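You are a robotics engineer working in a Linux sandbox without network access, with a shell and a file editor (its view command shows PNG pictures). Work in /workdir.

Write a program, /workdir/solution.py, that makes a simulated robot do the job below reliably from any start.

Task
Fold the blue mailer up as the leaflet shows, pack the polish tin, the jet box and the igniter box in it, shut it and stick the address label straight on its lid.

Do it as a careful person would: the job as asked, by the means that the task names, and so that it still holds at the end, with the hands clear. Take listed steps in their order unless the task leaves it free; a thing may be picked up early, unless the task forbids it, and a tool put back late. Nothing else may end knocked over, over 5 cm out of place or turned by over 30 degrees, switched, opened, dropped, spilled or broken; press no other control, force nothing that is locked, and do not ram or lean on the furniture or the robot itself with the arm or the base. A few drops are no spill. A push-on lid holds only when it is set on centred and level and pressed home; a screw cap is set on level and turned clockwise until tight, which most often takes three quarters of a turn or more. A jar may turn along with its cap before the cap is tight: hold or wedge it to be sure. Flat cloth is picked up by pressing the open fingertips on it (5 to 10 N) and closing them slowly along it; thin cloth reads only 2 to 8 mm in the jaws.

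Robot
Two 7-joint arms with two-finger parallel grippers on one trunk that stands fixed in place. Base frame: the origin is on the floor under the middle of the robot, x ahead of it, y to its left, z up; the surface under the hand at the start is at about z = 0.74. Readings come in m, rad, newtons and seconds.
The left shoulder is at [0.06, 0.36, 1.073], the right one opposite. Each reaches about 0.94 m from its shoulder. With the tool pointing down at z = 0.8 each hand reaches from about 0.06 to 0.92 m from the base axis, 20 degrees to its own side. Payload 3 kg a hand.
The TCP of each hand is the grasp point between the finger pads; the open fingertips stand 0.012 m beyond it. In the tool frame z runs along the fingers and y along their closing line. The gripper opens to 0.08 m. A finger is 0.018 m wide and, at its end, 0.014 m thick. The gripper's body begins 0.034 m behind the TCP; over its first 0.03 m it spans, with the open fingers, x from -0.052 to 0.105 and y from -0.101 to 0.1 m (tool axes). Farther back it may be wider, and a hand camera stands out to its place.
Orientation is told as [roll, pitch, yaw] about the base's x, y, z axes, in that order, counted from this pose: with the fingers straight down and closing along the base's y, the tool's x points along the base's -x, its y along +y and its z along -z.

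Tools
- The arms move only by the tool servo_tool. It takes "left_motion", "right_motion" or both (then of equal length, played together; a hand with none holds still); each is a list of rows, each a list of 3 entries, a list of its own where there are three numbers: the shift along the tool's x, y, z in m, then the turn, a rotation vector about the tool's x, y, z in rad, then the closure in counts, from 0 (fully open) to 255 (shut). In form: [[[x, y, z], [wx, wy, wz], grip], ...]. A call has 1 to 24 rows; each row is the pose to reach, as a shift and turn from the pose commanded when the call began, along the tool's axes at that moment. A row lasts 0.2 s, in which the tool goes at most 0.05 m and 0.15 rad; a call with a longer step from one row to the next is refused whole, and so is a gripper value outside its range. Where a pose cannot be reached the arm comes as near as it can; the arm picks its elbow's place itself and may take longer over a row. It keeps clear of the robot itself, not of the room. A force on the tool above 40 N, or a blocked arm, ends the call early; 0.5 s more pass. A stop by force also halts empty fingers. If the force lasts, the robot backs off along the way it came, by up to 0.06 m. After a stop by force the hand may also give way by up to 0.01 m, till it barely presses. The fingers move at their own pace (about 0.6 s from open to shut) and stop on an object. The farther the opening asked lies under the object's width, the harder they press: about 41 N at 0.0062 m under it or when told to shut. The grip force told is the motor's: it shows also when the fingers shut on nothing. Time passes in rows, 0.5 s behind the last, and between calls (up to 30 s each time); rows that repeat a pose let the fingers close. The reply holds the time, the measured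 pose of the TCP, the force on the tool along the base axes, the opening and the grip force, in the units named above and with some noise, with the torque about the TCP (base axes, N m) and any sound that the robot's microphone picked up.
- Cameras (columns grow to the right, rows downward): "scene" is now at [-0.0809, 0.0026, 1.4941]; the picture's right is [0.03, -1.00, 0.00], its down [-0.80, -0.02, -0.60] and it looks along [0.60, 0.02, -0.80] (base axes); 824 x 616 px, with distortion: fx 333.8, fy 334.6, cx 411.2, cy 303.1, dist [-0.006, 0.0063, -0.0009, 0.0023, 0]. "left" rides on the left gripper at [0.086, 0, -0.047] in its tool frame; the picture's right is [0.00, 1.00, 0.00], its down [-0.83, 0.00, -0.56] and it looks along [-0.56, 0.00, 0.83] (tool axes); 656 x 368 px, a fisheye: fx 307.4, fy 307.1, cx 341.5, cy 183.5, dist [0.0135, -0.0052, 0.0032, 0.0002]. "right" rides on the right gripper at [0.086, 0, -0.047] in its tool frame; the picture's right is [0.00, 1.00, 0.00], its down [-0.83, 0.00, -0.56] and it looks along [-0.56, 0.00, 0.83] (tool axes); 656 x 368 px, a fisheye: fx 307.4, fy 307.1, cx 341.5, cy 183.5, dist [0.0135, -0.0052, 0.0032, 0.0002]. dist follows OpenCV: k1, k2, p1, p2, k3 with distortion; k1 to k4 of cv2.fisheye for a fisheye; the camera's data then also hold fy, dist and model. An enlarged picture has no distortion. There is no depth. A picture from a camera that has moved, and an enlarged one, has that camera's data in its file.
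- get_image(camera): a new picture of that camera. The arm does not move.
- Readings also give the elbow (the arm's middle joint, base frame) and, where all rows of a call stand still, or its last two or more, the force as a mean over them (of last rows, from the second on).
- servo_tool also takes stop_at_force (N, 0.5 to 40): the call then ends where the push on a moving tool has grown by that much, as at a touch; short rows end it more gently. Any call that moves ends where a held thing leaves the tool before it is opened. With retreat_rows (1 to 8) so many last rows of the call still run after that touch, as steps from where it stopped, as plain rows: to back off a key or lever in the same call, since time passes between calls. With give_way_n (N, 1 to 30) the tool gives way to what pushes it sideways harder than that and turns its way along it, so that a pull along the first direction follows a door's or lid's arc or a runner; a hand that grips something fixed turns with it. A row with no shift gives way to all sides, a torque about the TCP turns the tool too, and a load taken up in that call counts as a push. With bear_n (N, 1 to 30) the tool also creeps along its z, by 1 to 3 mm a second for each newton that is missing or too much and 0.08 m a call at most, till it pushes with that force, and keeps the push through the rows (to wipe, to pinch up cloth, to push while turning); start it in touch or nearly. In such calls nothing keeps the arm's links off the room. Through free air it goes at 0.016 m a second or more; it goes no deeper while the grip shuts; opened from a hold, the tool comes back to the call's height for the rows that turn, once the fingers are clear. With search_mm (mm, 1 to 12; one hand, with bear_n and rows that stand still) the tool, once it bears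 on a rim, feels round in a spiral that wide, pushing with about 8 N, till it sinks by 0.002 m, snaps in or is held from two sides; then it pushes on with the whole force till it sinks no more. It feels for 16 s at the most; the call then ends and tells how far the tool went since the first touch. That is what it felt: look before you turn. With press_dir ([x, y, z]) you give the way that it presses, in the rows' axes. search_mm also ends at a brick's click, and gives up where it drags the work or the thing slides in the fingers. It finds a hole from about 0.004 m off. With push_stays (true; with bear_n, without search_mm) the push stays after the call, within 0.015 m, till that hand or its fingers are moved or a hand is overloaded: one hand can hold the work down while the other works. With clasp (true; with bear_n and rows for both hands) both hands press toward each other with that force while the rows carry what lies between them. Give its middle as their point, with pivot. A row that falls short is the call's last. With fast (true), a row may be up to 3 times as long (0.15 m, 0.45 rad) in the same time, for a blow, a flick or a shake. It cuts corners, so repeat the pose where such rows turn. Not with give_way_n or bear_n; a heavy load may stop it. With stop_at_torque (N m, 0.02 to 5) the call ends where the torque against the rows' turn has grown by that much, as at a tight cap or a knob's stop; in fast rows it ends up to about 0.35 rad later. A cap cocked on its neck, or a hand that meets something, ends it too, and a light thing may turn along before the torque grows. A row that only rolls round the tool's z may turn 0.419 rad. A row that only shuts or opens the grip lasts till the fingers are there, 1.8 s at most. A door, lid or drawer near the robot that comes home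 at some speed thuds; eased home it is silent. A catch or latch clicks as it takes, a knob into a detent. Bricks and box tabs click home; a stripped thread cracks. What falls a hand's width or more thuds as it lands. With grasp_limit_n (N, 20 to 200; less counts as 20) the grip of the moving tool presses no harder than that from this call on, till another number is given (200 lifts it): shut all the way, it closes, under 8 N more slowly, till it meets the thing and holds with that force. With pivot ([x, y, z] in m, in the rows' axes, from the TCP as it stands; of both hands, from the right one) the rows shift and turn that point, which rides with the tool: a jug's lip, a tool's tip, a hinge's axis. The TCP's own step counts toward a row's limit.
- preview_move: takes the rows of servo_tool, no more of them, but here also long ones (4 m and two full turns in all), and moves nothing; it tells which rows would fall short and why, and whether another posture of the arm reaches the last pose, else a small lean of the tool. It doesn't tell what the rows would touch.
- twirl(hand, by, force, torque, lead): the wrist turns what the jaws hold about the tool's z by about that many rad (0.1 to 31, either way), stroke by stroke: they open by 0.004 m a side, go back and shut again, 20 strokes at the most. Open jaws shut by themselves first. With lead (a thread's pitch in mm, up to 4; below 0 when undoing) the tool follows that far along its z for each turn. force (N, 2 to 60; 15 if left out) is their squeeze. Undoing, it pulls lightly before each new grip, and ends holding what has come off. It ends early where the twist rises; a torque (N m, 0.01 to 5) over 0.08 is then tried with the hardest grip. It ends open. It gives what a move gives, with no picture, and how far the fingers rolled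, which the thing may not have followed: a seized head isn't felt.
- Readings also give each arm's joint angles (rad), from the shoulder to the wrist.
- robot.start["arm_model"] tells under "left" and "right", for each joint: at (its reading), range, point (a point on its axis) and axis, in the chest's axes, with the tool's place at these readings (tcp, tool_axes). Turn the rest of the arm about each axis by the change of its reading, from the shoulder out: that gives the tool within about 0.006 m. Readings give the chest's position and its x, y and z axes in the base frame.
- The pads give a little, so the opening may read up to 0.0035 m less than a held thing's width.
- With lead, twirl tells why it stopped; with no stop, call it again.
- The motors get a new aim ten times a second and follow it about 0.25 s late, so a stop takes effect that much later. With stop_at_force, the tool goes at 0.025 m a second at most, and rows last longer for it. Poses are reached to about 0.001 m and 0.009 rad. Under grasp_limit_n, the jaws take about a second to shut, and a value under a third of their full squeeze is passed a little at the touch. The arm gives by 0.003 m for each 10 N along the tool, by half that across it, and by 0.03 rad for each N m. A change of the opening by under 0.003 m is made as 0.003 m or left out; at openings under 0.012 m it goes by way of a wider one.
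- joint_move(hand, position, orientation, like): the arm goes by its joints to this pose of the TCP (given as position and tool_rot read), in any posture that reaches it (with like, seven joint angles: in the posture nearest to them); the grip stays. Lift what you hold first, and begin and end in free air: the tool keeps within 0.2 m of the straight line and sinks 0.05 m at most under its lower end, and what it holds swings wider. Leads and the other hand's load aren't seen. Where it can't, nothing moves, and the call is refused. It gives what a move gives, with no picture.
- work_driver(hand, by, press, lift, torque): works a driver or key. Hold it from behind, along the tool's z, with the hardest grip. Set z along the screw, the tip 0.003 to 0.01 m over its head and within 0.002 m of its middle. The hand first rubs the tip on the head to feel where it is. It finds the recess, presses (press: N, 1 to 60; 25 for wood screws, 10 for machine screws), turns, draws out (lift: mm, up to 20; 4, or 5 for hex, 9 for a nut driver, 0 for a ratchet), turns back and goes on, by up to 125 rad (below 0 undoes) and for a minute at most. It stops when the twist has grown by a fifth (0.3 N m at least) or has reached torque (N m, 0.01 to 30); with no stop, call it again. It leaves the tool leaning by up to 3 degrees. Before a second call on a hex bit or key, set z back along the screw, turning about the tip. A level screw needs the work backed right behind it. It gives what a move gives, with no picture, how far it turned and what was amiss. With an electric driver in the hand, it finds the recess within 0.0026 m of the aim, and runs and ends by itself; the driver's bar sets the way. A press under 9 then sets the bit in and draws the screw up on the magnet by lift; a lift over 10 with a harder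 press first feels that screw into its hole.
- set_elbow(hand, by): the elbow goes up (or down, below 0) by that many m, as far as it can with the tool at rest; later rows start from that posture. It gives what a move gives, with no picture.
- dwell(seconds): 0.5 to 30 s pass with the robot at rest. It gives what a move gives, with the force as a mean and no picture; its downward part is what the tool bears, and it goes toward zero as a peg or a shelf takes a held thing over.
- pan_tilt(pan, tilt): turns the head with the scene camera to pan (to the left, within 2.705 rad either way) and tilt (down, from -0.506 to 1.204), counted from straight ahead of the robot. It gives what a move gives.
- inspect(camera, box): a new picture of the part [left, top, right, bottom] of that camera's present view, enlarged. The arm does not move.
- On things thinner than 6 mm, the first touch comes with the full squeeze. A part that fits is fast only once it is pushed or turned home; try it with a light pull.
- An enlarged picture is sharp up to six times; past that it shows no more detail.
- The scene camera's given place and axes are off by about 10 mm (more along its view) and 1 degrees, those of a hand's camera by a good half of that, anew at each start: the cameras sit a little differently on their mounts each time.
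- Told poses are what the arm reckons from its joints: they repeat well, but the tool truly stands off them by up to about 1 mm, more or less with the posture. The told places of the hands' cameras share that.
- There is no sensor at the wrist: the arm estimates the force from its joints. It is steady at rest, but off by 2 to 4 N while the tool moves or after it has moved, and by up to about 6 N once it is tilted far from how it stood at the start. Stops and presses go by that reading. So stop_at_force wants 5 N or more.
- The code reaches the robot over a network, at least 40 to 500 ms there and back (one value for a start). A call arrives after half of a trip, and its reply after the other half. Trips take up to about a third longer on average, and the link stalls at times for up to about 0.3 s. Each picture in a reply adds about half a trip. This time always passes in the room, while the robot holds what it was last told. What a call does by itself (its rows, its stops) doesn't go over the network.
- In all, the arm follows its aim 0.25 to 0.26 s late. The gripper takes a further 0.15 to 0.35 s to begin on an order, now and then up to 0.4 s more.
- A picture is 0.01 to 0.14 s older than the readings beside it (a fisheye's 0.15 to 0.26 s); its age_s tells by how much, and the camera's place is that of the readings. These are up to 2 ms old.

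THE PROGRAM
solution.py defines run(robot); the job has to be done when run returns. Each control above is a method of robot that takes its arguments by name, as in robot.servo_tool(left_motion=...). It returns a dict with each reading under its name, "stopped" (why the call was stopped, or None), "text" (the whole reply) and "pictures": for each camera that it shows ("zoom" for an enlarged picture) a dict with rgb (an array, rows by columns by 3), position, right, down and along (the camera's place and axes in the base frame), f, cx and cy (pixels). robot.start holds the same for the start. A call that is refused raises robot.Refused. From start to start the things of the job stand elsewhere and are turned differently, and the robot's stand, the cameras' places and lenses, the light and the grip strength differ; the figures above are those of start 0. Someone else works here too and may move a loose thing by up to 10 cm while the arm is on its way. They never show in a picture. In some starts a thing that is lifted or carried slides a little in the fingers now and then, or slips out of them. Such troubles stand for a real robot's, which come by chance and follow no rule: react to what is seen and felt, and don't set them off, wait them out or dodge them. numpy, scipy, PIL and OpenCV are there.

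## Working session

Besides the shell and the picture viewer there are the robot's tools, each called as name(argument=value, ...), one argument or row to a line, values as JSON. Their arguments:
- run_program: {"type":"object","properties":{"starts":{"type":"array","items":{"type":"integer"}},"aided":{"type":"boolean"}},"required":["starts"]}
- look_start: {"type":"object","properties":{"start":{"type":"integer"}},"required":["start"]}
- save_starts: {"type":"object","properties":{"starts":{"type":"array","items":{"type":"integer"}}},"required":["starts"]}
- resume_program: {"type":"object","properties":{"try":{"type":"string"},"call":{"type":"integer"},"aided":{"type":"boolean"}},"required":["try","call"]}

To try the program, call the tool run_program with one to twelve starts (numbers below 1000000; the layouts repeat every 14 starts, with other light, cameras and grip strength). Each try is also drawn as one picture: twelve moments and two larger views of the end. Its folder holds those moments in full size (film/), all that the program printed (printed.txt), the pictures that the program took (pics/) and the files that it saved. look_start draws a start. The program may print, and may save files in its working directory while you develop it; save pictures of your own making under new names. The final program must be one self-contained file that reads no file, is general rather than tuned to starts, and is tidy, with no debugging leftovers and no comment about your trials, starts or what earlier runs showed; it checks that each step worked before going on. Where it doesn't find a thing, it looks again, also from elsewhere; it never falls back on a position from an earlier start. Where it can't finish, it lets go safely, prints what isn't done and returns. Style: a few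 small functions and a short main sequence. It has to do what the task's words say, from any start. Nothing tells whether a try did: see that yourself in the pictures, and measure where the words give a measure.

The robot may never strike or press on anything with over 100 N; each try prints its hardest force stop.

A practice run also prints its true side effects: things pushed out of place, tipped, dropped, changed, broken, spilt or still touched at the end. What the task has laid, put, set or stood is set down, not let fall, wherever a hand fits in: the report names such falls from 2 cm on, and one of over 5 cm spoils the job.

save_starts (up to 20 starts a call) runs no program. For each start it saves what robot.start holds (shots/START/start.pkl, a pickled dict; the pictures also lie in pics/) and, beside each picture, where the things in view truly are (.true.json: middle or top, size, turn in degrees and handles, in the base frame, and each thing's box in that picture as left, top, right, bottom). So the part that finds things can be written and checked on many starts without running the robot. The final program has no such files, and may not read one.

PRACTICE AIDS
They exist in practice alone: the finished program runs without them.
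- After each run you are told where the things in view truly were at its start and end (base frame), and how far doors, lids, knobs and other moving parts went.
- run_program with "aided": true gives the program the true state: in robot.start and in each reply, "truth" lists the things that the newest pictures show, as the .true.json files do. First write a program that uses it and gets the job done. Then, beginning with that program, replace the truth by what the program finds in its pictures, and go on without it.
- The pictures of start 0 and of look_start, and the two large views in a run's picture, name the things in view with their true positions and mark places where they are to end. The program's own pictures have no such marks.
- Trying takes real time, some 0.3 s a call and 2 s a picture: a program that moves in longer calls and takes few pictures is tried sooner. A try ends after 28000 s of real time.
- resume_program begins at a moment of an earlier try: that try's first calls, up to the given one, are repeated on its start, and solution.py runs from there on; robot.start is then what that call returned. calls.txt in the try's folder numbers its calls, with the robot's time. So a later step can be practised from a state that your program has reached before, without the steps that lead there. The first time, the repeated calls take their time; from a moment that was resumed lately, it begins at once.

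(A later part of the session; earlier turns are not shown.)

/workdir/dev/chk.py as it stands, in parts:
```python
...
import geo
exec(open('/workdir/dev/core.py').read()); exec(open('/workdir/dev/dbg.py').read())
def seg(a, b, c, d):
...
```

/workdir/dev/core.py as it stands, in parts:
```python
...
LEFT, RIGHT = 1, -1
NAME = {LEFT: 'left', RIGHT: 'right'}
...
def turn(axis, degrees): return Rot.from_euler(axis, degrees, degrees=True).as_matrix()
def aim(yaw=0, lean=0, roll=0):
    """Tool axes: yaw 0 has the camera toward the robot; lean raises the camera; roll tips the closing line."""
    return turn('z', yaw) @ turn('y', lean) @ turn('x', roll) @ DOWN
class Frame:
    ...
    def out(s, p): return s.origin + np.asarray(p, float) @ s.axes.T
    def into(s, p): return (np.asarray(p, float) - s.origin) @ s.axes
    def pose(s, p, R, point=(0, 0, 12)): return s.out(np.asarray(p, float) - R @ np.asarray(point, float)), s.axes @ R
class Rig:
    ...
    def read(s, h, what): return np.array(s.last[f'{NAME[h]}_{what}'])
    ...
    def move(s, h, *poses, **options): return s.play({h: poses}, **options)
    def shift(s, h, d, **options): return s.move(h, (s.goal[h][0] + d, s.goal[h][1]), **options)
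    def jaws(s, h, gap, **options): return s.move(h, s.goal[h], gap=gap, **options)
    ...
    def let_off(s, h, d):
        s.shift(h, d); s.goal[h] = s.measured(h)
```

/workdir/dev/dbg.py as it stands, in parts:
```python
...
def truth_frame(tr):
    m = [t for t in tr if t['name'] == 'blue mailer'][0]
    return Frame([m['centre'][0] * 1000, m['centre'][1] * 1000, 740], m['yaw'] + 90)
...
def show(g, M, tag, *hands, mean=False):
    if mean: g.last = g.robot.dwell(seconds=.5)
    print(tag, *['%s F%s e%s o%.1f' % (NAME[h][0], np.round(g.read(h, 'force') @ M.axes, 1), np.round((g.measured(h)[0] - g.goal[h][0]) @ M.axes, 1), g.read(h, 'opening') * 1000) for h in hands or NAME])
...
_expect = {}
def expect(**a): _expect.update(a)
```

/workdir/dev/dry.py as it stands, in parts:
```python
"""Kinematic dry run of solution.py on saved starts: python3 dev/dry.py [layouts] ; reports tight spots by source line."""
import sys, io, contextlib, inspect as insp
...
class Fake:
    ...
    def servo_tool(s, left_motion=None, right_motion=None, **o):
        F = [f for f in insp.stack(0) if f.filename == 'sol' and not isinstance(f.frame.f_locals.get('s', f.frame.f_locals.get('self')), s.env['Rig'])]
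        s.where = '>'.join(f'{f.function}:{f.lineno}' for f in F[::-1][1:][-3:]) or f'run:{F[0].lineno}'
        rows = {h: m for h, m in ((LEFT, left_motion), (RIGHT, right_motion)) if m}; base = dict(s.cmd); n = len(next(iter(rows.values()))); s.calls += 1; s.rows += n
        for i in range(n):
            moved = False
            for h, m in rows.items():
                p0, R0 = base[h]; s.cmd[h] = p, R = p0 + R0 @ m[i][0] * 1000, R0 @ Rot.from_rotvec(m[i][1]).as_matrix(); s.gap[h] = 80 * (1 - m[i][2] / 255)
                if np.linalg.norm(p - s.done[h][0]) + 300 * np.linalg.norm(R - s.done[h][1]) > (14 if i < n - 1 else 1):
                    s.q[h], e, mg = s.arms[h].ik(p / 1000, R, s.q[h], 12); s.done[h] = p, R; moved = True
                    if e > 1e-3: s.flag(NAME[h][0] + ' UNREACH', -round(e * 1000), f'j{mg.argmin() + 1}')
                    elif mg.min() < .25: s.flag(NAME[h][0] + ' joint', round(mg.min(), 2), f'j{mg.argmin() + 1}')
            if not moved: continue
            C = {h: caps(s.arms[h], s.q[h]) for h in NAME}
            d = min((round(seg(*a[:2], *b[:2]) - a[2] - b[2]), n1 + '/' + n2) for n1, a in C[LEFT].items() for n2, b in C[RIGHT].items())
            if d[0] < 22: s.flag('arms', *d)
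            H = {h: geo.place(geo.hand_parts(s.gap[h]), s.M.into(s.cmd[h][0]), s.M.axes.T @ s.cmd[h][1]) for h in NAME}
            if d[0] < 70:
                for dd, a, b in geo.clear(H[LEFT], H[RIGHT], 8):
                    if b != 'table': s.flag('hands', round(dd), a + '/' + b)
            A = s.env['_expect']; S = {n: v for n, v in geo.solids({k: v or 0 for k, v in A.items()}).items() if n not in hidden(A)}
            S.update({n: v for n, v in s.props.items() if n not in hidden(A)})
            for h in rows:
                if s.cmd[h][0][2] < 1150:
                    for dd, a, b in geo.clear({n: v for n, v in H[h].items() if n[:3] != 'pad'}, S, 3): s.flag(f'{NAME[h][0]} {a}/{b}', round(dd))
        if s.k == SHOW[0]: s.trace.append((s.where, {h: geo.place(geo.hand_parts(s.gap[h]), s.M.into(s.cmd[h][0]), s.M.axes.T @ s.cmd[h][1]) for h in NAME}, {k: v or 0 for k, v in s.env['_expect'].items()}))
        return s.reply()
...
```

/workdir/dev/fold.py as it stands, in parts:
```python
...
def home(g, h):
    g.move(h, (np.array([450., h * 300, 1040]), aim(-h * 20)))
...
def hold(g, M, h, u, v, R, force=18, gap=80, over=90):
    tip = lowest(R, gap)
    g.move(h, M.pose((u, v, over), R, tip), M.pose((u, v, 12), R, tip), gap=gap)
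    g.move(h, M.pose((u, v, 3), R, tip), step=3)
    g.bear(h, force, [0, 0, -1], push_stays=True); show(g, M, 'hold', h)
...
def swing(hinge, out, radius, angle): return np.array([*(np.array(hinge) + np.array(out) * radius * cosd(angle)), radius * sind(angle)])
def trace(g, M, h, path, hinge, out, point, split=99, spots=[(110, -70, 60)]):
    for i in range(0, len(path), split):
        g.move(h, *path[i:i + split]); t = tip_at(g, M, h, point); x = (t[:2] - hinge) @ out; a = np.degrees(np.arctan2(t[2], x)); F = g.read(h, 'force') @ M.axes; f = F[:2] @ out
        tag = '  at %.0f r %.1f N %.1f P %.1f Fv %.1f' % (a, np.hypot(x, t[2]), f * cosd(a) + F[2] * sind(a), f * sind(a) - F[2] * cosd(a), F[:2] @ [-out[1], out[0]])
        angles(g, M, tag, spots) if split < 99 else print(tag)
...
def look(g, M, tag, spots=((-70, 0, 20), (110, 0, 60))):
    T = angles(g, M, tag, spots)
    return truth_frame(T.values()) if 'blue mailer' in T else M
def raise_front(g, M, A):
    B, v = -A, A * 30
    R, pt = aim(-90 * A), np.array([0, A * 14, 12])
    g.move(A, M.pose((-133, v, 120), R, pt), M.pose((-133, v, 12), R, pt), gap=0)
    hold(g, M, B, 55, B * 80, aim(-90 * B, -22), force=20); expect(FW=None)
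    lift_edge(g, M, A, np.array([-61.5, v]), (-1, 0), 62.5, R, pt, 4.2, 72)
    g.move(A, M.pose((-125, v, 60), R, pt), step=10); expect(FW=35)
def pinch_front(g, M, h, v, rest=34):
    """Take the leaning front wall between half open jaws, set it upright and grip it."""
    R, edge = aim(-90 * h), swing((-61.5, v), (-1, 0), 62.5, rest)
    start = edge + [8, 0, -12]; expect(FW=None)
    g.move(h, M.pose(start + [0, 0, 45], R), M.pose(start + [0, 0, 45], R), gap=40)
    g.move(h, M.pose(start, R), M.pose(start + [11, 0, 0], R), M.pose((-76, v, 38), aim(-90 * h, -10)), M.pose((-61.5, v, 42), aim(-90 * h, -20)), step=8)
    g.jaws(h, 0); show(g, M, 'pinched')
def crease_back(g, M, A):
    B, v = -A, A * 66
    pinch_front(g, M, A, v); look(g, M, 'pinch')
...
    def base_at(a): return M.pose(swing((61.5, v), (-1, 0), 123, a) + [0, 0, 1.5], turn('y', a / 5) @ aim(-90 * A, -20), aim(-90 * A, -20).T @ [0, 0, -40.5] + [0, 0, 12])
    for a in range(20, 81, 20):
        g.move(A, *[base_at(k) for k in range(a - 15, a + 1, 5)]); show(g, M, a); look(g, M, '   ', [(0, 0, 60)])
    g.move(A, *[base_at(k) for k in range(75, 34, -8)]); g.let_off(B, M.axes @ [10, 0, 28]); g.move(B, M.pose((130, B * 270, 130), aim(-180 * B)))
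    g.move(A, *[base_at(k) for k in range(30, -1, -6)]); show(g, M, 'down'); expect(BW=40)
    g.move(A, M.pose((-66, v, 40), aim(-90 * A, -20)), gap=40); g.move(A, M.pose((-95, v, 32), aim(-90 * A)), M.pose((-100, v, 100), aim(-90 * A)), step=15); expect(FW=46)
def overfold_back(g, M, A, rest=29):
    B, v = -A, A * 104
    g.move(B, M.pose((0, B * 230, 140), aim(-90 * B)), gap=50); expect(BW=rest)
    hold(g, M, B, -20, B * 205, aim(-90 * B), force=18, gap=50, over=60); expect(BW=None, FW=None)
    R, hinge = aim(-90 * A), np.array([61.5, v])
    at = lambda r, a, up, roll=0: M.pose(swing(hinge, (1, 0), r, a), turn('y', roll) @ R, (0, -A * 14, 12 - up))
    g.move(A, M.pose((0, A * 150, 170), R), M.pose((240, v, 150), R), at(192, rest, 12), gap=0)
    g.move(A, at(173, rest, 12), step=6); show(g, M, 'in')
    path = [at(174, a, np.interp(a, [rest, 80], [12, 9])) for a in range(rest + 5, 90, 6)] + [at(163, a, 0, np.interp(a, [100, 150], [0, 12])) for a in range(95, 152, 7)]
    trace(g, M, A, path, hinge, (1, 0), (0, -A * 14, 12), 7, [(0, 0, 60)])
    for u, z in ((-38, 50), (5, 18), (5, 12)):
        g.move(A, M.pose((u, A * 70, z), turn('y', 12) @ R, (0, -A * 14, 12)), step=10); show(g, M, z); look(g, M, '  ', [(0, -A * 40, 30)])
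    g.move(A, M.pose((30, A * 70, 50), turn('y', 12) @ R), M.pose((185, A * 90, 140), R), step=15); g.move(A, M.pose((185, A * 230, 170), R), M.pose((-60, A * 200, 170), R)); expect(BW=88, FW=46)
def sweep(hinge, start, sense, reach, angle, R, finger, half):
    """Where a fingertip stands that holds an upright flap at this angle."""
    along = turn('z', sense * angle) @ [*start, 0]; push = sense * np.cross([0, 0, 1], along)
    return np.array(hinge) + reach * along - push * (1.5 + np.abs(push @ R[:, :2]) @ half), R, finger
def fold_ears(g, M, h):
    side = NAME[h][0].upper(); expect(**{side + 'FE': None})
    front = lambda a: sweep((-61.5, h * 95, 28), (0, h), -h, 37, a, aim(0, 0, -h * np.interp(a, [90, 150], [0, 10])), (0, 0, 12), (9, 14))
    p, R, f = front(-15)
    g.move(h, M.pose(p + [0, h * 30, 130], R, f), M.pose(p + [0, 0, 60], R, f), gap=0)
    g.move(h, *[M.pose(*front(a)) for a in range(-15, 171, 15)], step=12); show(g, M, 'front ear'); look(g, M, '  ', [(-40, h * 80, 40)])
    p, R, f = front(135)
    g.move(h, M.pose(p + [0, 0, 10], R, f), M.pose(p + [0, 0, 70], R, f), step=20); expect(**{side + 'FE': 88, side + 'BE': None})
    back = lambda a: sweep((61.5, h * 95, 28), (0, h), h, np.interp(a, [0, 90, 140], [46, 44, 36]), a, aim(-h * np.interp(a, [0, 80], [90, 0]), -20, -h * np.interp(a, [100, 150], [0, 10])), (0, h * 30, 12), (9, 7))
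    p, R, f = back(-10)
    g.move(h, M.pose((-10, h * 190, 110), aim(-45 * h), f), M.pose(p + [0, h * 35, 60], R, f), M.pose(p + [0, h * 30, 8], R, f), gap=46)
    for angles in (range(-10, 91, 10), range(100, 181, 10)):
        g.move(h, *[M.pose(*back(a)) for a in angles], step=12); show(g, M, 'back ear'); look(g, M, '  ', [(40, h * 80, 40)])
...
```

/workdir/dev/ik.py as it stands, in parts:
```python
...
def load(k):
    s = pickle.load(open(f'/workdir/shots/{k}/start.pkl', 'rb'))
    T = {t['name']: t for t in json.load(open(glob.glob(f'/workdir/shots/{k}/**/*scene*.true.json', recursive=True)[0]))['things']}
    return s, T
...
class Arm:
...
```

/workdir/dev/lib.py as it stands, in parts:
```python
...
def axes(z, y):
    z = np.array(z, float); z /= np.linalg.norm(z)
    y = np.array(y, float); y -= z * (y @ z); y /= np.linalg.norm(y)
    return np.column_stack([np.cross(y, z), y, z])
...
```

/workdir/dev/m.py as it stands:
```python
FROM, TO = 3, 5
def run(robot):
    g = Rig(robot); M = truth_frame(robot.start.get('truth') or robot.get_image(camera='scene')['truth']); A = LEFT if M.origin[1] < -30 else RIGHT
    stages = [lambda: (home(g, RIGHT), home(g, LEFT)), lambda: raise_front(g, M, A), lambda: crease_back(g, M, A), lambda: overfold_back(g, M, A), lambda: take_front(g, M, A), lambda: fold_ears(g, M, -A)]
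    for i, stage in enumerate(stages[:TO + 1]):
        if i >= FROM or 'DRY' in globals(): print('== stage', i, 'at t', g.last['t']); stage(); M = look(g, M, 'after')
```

View /workdir/a.png

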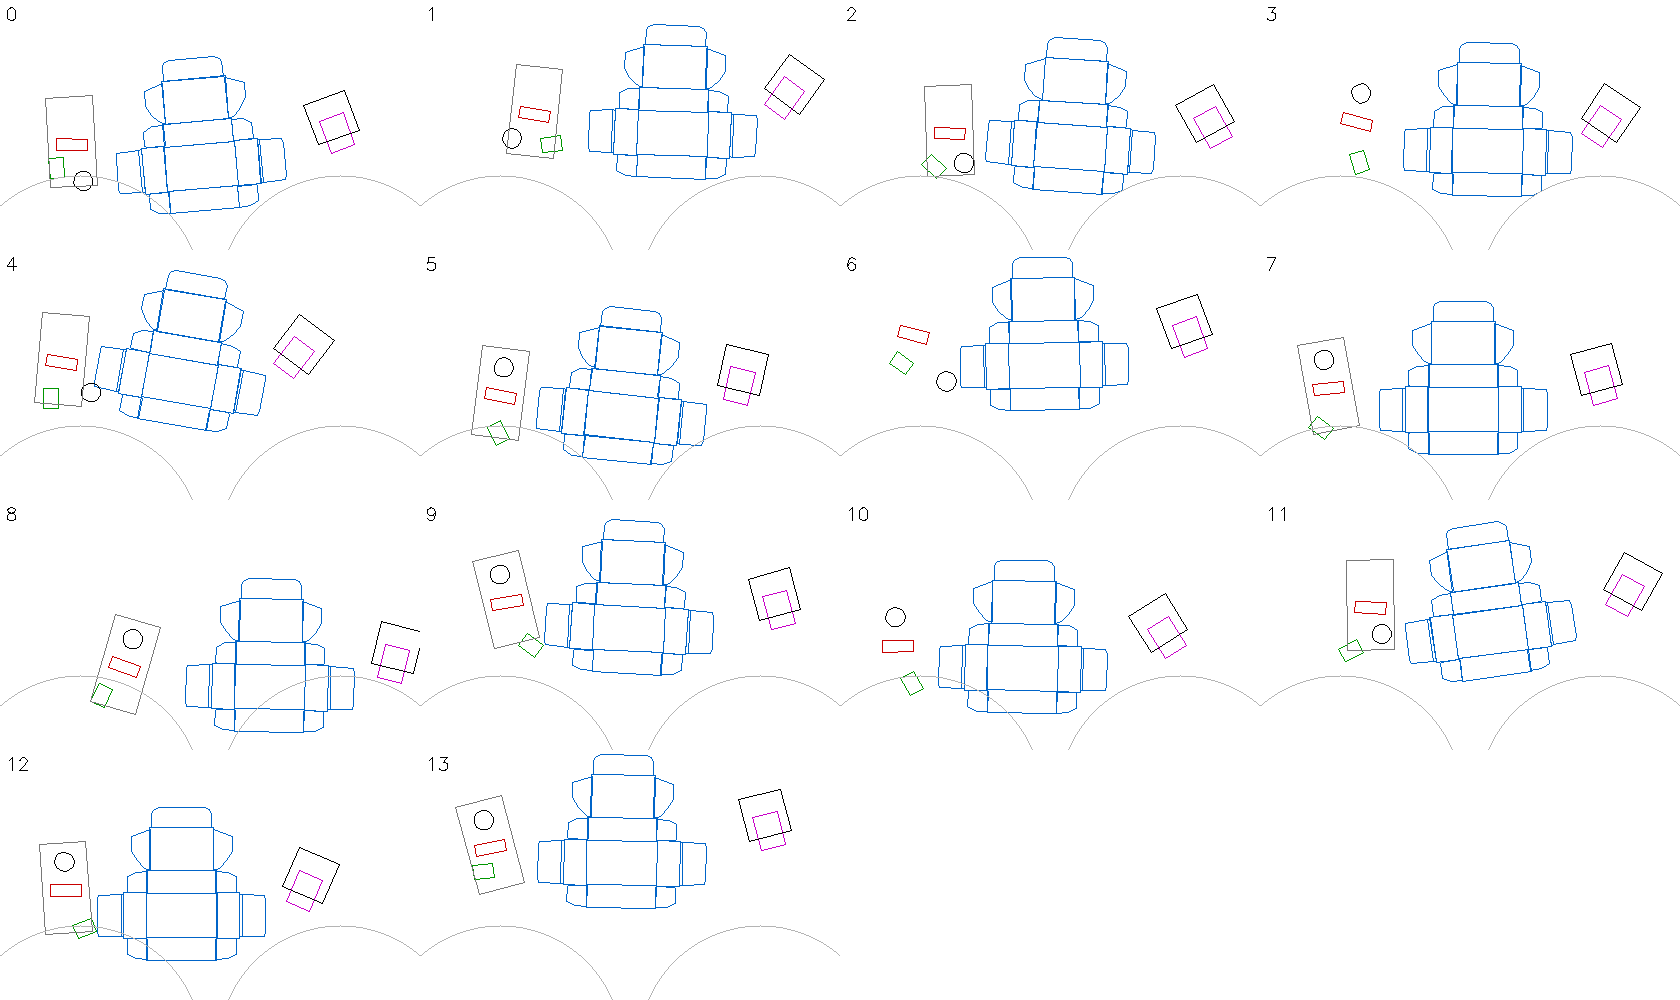

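```bash
cd /workdir
python3 - <<'E'
s=open('dev/fold.py').read()
s=s[:s.index('def crease_back')]+'''def crease_back(g, M, A):
    B, v = -A, A * 66
    pinch_front(g, M, A, v)
    g.let_off(B, [0, 0, 20]); g.move(B, M.pose((60, B * 150, 140), aim(-90 * B, -22)), M.pose((110, B * 150, 140), aim(-180 * B, -24)), gap=0)
    hold(g, M, B, 85, B * 66, aim(-180 * B, -24), force=18, gap=0, over=60)
    R = aim(-90 * A, -20); point = R.T @ [0, 0, -40.5] + [0, 0, 12]
    def base_at(a): return M.pose(swing((61.5, v), (-1, 0), 123, a) + [0, 0, 1.5], turn('y', a / 5) @ R, point)
    g.move(A, *[base_at(k) for k in [*range(4, 85, 5), *range(76, 34, -8)]])
    g.let_off(B, M.axes @ [10, 0, 28]); g.move(B, M.pose((130, B * 270, 130), aim(-180 * B)))
    g.move(A, *[base_at(k) for k in range(30, -1, -6)]); expect(BW=30)
    M = slide(g, M, A, Frame(M.origin + [max(450 - M.origin[0], 0), 30 * (M.origin[1] < -100), 0], M.yaw))
    g.move(A, M.pose((-66, v, 40), R), gap=40); g.move(A, M.pose((-95, v, 32), aim(-90 * A)), M.pose((-100, v, 100), aim(-90 * A)), step=15); expect(FW=48)
    return M
def slide(g, M, h, N):
    p, R = g.goal[h]; relocate(N)
    g.move(h, (N.out(M.into(p)), N.axes @ M.axes.T @ R), step=15)
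    return N
def hold_flap(g, M, h):
    g.move(h, M.pose((-20, h * 215, 130), aim(-90 * h)), gap=50)
    hold(g, M, h, -20, h * 190, aim(-90 * h), force=18, gap=50, over=50)
def overfold_back(g, M, A, rest=30):
    B, v = -A, A * 104
    hold_flap(g, M, B); expect(BW=None, FW=None)
    R, hinge = aim(-90 * A), np.array([61.5, v])
    at = lambda r, a, up, roll=0: M.pose(swing(hinge, (1, 0), r, a), turn('y', roll) @ R, (0, -A * 14, 12 - up))
    g.move(A, M.pose((0, A * 150, 170), R), M.pose((240, v, 150), R), at(192, rest, 12), gap=0)
    g.move(A, at(173, rest, 12), step=6); show(g, M, 'in')
    path = [at(174, a, np.interp(a, [rest, 80], [12, 9])) for a in range(rest + 5, 90, 6)] + [at(163, a, 0, np.interp(a, [100, 150], [0, 12])) for a in range(95, 152, 7)]
    trace(g, M, A, path, hinge, (1, 0), (0, -A * 14, 12), 7, [(0, 0, 60)])
    for u, z in ((-38, 50), (5, 18), (5, 12)):
        g.move(A, M.pose((u, A * 70, z), turn('y', 12) @ R, (0, -A * 14, 12)), step=10); show(g, M, z); look(g, M, '  ', [(0, -A * 40, 30)])
    g.move(A, M.pose((30, A * 70, 50), turn('y', 12) @ R), M.pose((185, A * 90, 140), R), step=15); g.move(A, M.pose((185, A * 220, 150), R), M.pose((40, A * 220, 150), R)); expect(BW=88, FW=46)
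def sweep(hinge, start, sense, reach, angle, R, finger, half):
    """Where a fingertip stands that holds an upright flap at this angle."""
    along = turn('z', sense * angle) @ [*start, 0]; push = sense * np.cross([0, 0, 1], along)
    return np.array(hinge) + reach * along - push * (1.5 + np.abs(push @ R[:, :2]) @ half), R, finger
def back_ear(g, M, h):
    side = NAME[h][0].upper(); expect(**{side + 'BE': None})
    def at(a, d=(0, 0, 0)):
        gap = np.interp(a, [40, 90], [80, 46]); R = aim(-h * np.interp(a, [0, 80], [70, 0]), np.interp(a, [0, 120], [-22, -14]))
        p, R, f = sweep((61.5, h * 95, 26), (0, h), h, np.interp(a, [0, 90, 140], [48, 44, 36]), a, R, (0, h * (gap / 2 + 7), 12), (9, 7))
        return (*M.pose(p + d, R, f), gap)
    g.move(h, at(-8, (0, h * 45, 90)), at(-8, (0, h * 35, 40)), at(-8, (0, h * 12, 8)))
    for path in ([at(a) for a in range(-8, 91, 12)], [at(a) for a in range(100, 171, 10)], [at(170, (10, 0, 0))], [at(170, (20, 0, 0))]):
        g.move(h, *path, step=12); show(g, M, 'back ear'); look(g, M, '  ', [(40, h * 80, 40)])
    g.move(h, at(150, (0, 0, 5)), at(130, (-3, 0, 15)), at(130, (-15, 0, 70)), step=15); expect(**{side + 'BE': 88})
    g.move(h, M.pose((-20, h * 170, 140), aim(0)))
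def front_ear(g, M, h):
    side = NAME[h][0].upper(); expect(**{side + 'FE': None})
    def at(a, d=(0, 0, 0)):
        p, R, f = sweep((-61.5, h * 95, 30), (0, h), -h, 37, a, aim(0, 0, -h * np.interp(a, [90, 150], [0, 10])), (0, 0, 12), (9, 14))
        return M.pose(p + d, R, f)
    g.move(h, at(-15, (0, h * 30, 110)), at(-15, (0, 0, 50)), gap=0)
    g.move(h, *[at(a) for a in range(-15, 176, 10)], step=12); show(g, M, 'front ear'); look(g, M, '  ', [(-40, h * 80, 40)])
    g.move(h, at(150, (0, 0, 5)), at(130, (0, 0, 12)), at(130, (0, 0, 70)), step=15); expect(**{side + 'FE': 88})
def leave(g, h): g.let_off(h, [0, 0, 20]); g.shift(h, [0, 0, 110])
def back_ears(g, M, A):
    back_ear(g, M, A); leave(g, -A); hold_flap(g, M, A); back_ear(g, M, -A); leave(g, A)
def take_front(g, M):
    g.move(RIGHT, M.pose((-60, -170, 150), aim(90)), M.pose((-90, -74, 130), aim(90)), gap=50)
    R = aim(90, -20); expect(FW=None)
    g.move(RIGHT, M.pose((-88, -74, 42), aim(90, -10))); g.jaws(RIGHT, 0); look(g, M, 'pinched'); g.move(RIGHT, M.pose((-61.5, -74, 42), R), step=10); expect(FW=90)
'''
open('dev/fold.py','w').write(s)
open('dev/m.py','w').write('''FROM, TO = 2, 6
def run(robot):
    g = Rig(robot); M = truth_frame(robot.start.get('truth') or robot.get_image(camera='scene')['truth']); A = LEFT if M.origin[1] < -30 else RIGHT
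    stages = [lambda: (home(g, RIGHT), home(g, LEFT)), lambda: raise_front(g, M, A), lambda: crease_back(g, M, A), lambda: overfold_back(g, M, A), lambda: back_ears(g, M, A), lambda: take_front(g, M), lambda: front_ear(g, M, LEFT)]
    for i, stage in enumerate(stages[:TO + 1]):
        if i >= FROM or 'DRY' in globals(): print('== stage', i, 'at t', g.last['t']); stage(); M = look(g, M, 'after')
''')
s=open('dev/dbg.py').read()
s+='''def relocate(N): _expect['frame'] = N
'''
open('dev/dbg.py','w').write(s)
s=open('dev/dry.py').read()
s=s.replace("        rows = {h: m for","""        N = s.env['_expect'].pop('frame', None)
        if N:
            s.props = {n: N.into(s.M.out(v)) for n, v in s.props.items()}; s.M = N
            s.T[:] = [dict(t, centre=list(N.origin / 1000), yaw=N.yaw - 90) if t['name'] == 'blue mailer' else t for t in s.T]
        rows = {h: m for""")
open('dev/dry.py','w').write(s)
E
./mk dev/fold.py dev/m.py; python3 dev/dry.py 2>&1 | tail -40
```

```text
<lambda>:219>back_ears:211>back_ear:198 l wrist/lid -12  in 0,1,4,8,10,11,13
<lambda>:219>back_ears:211>back_ear:198 l body/LLW -8  in 0,1,4,8,10,11,13
<lambda>:219>back_ears:211>back_ear:198 l body/lid -8  in 0,1,4,8,10,11,13
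<lambda>:219>back_ears:211>back_ear:198 l shank+/BW -6  in 0,1,4,8,10,11,13
<lambda>:219>back_ears:211>back_ear:198 l shank-/BW -6  in 0,1,4,8,10,11,13
<lambda>:219>back_ears:211>back_ear:198 l wrist/TF -5  in 0,1,4,8,10,11,13
<lambda>:219>back_ears:211>back_ear:198 l shank+/lid -3  in 0,1,4,8,10,11,13
<lambda>:219>back_ears:211>back_ear:198 l shank-/lid -3  in 0,1,4,8,10,11,13
<lambda>:219>back_ears:211>back_ear:199 l joint 0.01 j6 in 0,10
<lambda>:219>back_ears:211>back_ear:199 arms 2 w/w in 0
<lambda>:219>back_ears:211>back_ear:199 l block/lid -16  in 0,1,4,8,10,11,13
<lambda>:219>back_ears:211>back_ear:199 l UNREACH -12 j6 in 0
<lambda>:219>back_ears:211>back_ear:200 l UNREACH -67 j6 in 10,0
<lambda>:219>front_ear:206 l UNREACH -53 j6 in 0,10
<lambda>:219>front_ear:206 arms -2 w/w in 0
<lambda>:219>front_ear:207 l joint 0.0 j6 in 0,10
<lambda>:219>front_ear:207 arms -15 w/w in 0,13
<lambda>:219>front_ear:207 l UNREACH -9 j6 in 0
<lambda>:219>front_ear:207 l shank+/FW 3  in 0,1,4,8,10,11,13
<lambda>:219>front_ear:208 l joint 0.0 j6 in 0,10
<lambda>:219>front_ear:208 arms 6 w/w in 0
<lambda>:219>front_ear:208 l UNREACH -33 j6 in 0,10
<lambda>:219>back_ears:211>back_ear:198 r joint -0.0 j6 in 1,8
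<lambda>:219>back_ears:211>back_ear:198 r UNREACH -17 j6 in 1
<lambda>:219>back_ears:211>back_ear:199 r joint 0.0 j6 in 1,8
<lambda>:219>back_ears:211>back_ear:199 r UNREACH -13 j6 in 1
<lambda>:219>back_ears:211>back_ear:200 r UNREACH -100 j6 in 1,8
<lambda>:219>take_front:213 r UNREACH -133 j6 in 1,8
<lambda>:219>take_front:215 r UNREACH -69 j6 in 1,8
<lambda>:219>take_front:215 r joint 0.0 j6 in 1,8
<lambda>:219>raise_front:144>hold:113 r joint 0.21 j4 in 8
<lambda>:219>crease_back:157 r joint 0.23 j4 in 8
<lambda>:219>overfold_back:176>hold_flap:172 r joint 0.2 j4 in 8
overfold_back:176>hold_flap:173>hold:113 r joint 0.2 j4 in 8
<lambda>:219>back_ears:211>leave:209 r joint 0.21 j4 in 8
<lambda>:219>back_ears:211>back_ear:196 r joint 0.24 j4 in 8
<lambda>:219>back_ears:211>back_ear:200 r joint 0.0 j6 in 8
<lambda>:219>back_ears:211>back_ear:200 l joint 0.01 j6 in 10
<lambda>:219>front_ear:206 l joint 0.01 j6 in 10
calls, rows (71, 460)
```

```bash
cd /workdir; cat dev/ik.py; python3 -c "
import sys; sys.path.insert(0,'dev')
from ik import *
s,T=load(0); print(Arm(s,'left').lim.round(2).tolist()); print(Arm(s,'right').lim.round(2).tolist())"; ls runs/050_start0
```

```text
import numpy as np, pickle, json, glob
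from scipy.spatial.transform import Rotation as Rot
def load(k):
    s = pickle.load(open(f'/workdir/shots/{k}/start.pkl', 'rb'))
    T = {t['name']: t for t in json.load(open(glob.glob(f'/workdir/shots/{k}/**/*scene*.true.json', recursive=True)[0]))['things']}
    return s, T
def rod(a, t):
    K = np.array([[0, -a[2], a[1]], [a[2], 0, -a[0]], [-a[1], a[0], 0]]); return np.eye(3) + np.sin(t) * K + (1 - np.cos(t)) * K @ K
class Arm:
    def __init__(s, start, h):
        m = start['arm_model'][h]; c = np.array(start['chest position'])
        s.q0 = np.array(m['at']); s.lim = np.array(m['range']); s.P = np.array(m['point']) + c; s.A = np.array(m['axis']); s.A /= np.linalg.norm(s.A, axis=1)[:, None]
        s.tcp = np.array(m['tcp']) + c; s.R = Rot.from_matrix(np.array(m['tool_axes']).T).as_matrix()
    def fk(s, q):
        R = np.eye(3); t = np.zeros(3); P = []; A = []
        for i in range(7):
            P.append(R @ s.P[i] + t); A.append(R @ s.A[i]); Ri = rod(s.A[i], q[i] - s.q0[i]); t = R @ (s.P[i] - Ri @ s.P[i]) + t; R = R @ Ri
        return R @ s.tcp + t, R @ s.R, np.array(P), np.array(A)
    def ik(s, p, R, q, n=60):
        q = q.copy(); mid = s.lim.mean(1); half = np.diff(s.lim)[:, 0] / 2
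        for it in range(n):
            x, Q, P, A = s.fk(q); e = np.r_[p - x, .3 * Rot.from_matrix(R @ Q.T).as_rotvec()]
            if np.linalg.norm(e) < 1e-4 and it > 3: break
            J = np.vstack([np.cross(A, x - P).T, .3 * A.T]); Ji = J.T @ np.linalg.inv(J @ J.T + 1e-4 * np.eye(6))
            g = -.15 * ((q - mid) / half) ** 5; g[2] -= .02 * q[2]
            d = Ji @ e + (np.eye(7) - np.linalg.pinv(J) @ J) @ g; q = np.clip(q + d * min(1, .25 / (abs(d).max() + 1e-9)), s.lim[:, 0], s.lim[:, 1])
        return q, np.linalg.norm(e), (half - abs(q - mid))
[[-2.86, 2.86], [-1.73, 1.73], [-2.86, 2.86], [0.1, 3.04], [-2.86, 2.86], [-0.58, 3.12], [-3.65, 2.08]]
[[-2.86, 2.86], [-1.73, 1.73], [-2.86, 2.86], [0.1, 3.04], [-2.86, 2.86], [-0.58, 3.12], [-3.65, 2.08]]
calls.txt
film
film.png
pics
printed.txt
solution.py
```

```bash
cd /workdir; ls; ls dev; cat dev/core.py
```

```text
__pycache__
a.png
all.png
b.png
dev
geo0.py
mk
mont
pics
pr
rect.py
runs
shots
solution.py
start0
aid.py
chk.py
core.py
dbg.py
dry.py
e1.py
e2.py
e3.py
e4.py
e5.py
e6.py
fold.py
geo.py
ik.py
lib.py
m.py
t.py
top.py
import numpy as np, cv2
from scipy.spatial.transform import Rotation as Rot
LEFT, RIGHT = 1, -1
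NAME = {LEFT: 'left', RIGHT: 'right'}
DOWN = np.diag([-1., 1., -1.])
def sind(a): return np.sin(np.radians(a))
def cosd(a): return np.cos(np.radians(a))
def turn(axis, degrees): return Rot.from_euler(axis, degrees, degrees=True).as_matrix()
def aim(yaw=0, lean=0, roll=0):
    """Tool axes: yaw 0 has the camera toward the robot; lean raises the camera; roll tips the closing line."""
    return turn('z', yaw) @ turn('y', lean) @ turn('x', roll) @ DOWN
class Frame:
    def __init__(s, origin, yaw): s.origin, s.yaw, s.axes = np.array(origin, float), yaw, turn('z', yaw)
    def out(s, p): return s.origin + np.asarray(p, float) @ s.axes.T
    def into(s, p): return (np.asarray(p, float) - s.origin) @ s.axes
    def pose(s, p, R, point=(0, 0, 12)): return s.out(np.asarray(p, float) - R @ np.asarray(point, float)), s.axes @ R
class Rig:
    def __init__(s, robot):
        s.robot, s.last = robot, robot.start
        s.goal = {h: s.measured(h) for h in NAME}
        s.gap = {h: s.read(h, 'opening') * 1000 for h in NAME}
        s.gap = {h: 80 if g > 77 else 0 if g < 1.5 else g for h, g in s.gap.items()}
    def read(s, h, what): return np.array(s.last[f'{NAME[h]}_{what}'])
    def measured(s, h): return s.read(h, 'position') * 1000, Rot.from_euler('xyz', s.read(h, 'tool_rot')).as_matrix() @ DOWN
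    def rows(s, h, poses):
        p0, R0 = s.goal[h]
        return [[(R0.T @ (p - p0) / 1000).tolist(), Rot.from_matrix(R0.T @ R).as_rotvec().tolist(), float(255 * (1 - gap / 80))] for p, R, gap in poses]
    def play(s, paths, step=40, gap=None, **options):
        dense = {h: [] for h in paths}
        if gap is not None: s.gap.update({h: gap for h in paths})
        for i in range(len(next(iter(paths.values())))):
            legs = {h: (path[i - 1] if i else s.goal[h], path[i]) for h, path in paths.items()}
            spin = {h: Rot.from_matrix(a[1].T @ b[1]).as_rotvec() for h, (a, b) in legs.items()}
            n = int(np.ceil(max(max(np.linalg.norm(b[0] - a[0]) / step, np.linalg.norm(spin[h]) / .14, .01) for h, (a, b) in legs.items()) - 1e-3))
            for h, (a, b) in legs.items():
                if len(b) > 2: s.gap[h] = b[2]
                dense[h] += [(a[0] + (b[0] - a[0]) * k / n, a[1] @ Rot.from_rotvec(spin[h] * k / n).as_matrix(), s.gap[h]) for k in range(1, n + 1)]
        for i in range(0, len(next(iter(dense.values()))), 24):
            s.last = s.robot.servo_tool(**{NAME[h] + '_motion': s.rows(h, dense[h][i:i + 24]) for h in paths}, **options)
            more = [m for m in s.last['text'].split('head pan')[-1].split('\n')[1:] if 'stops so far' not in m]
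            if more and not s.last['stopped']: print('NOTE', ' | '.join(more)[:300])
            if s.last['stopped']:
                if 'as was asked' not in s.last['stopped']: print('STOPPED', s.last['stopped'][:150])
                s.goal = {h: s.measured(h) for h in NAME}
                return False
            for h in paths:
                s.goal[h] = dense[h][i:i + 24][-1][:2]
                e = np.linalg.norm(s.measured(h)[0] - s.goal[h][0]); a = Rot.from_matrix(s.measured(h)[1].T @ s.goal[h][1]).magnitude()
                if 'bear_n' in options: s.goal[h] = s.measured(h)
                elif e > 13 or a > .05: print('OFF', NAME[h], round(e, 1), round(a, 3))
        return True
    def move(s, h, *poses, **options): return s.play({h: poses}, **options)
    def shift(s, h, d, **options): return s.move(h, (s.goal[h][0] + d, s.goal[h][1]), **options)
    def jaws(s, h, gap, **options): return s.move(h, s.goal[h], gap=gap, **options)
    def bear(s, h, force, way, rises=(0,) * 8, **options):
        p, R = s.goal[h]
        return s.move(h, *[(p + [0, 0, z], R) for z in rises], bear_n=force, press_dir=(R.T @ way).tolist(), **options)
    def let_off(s, h, d):
        s.shift(h, d); s.goal[h] = s.measured(h)
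```

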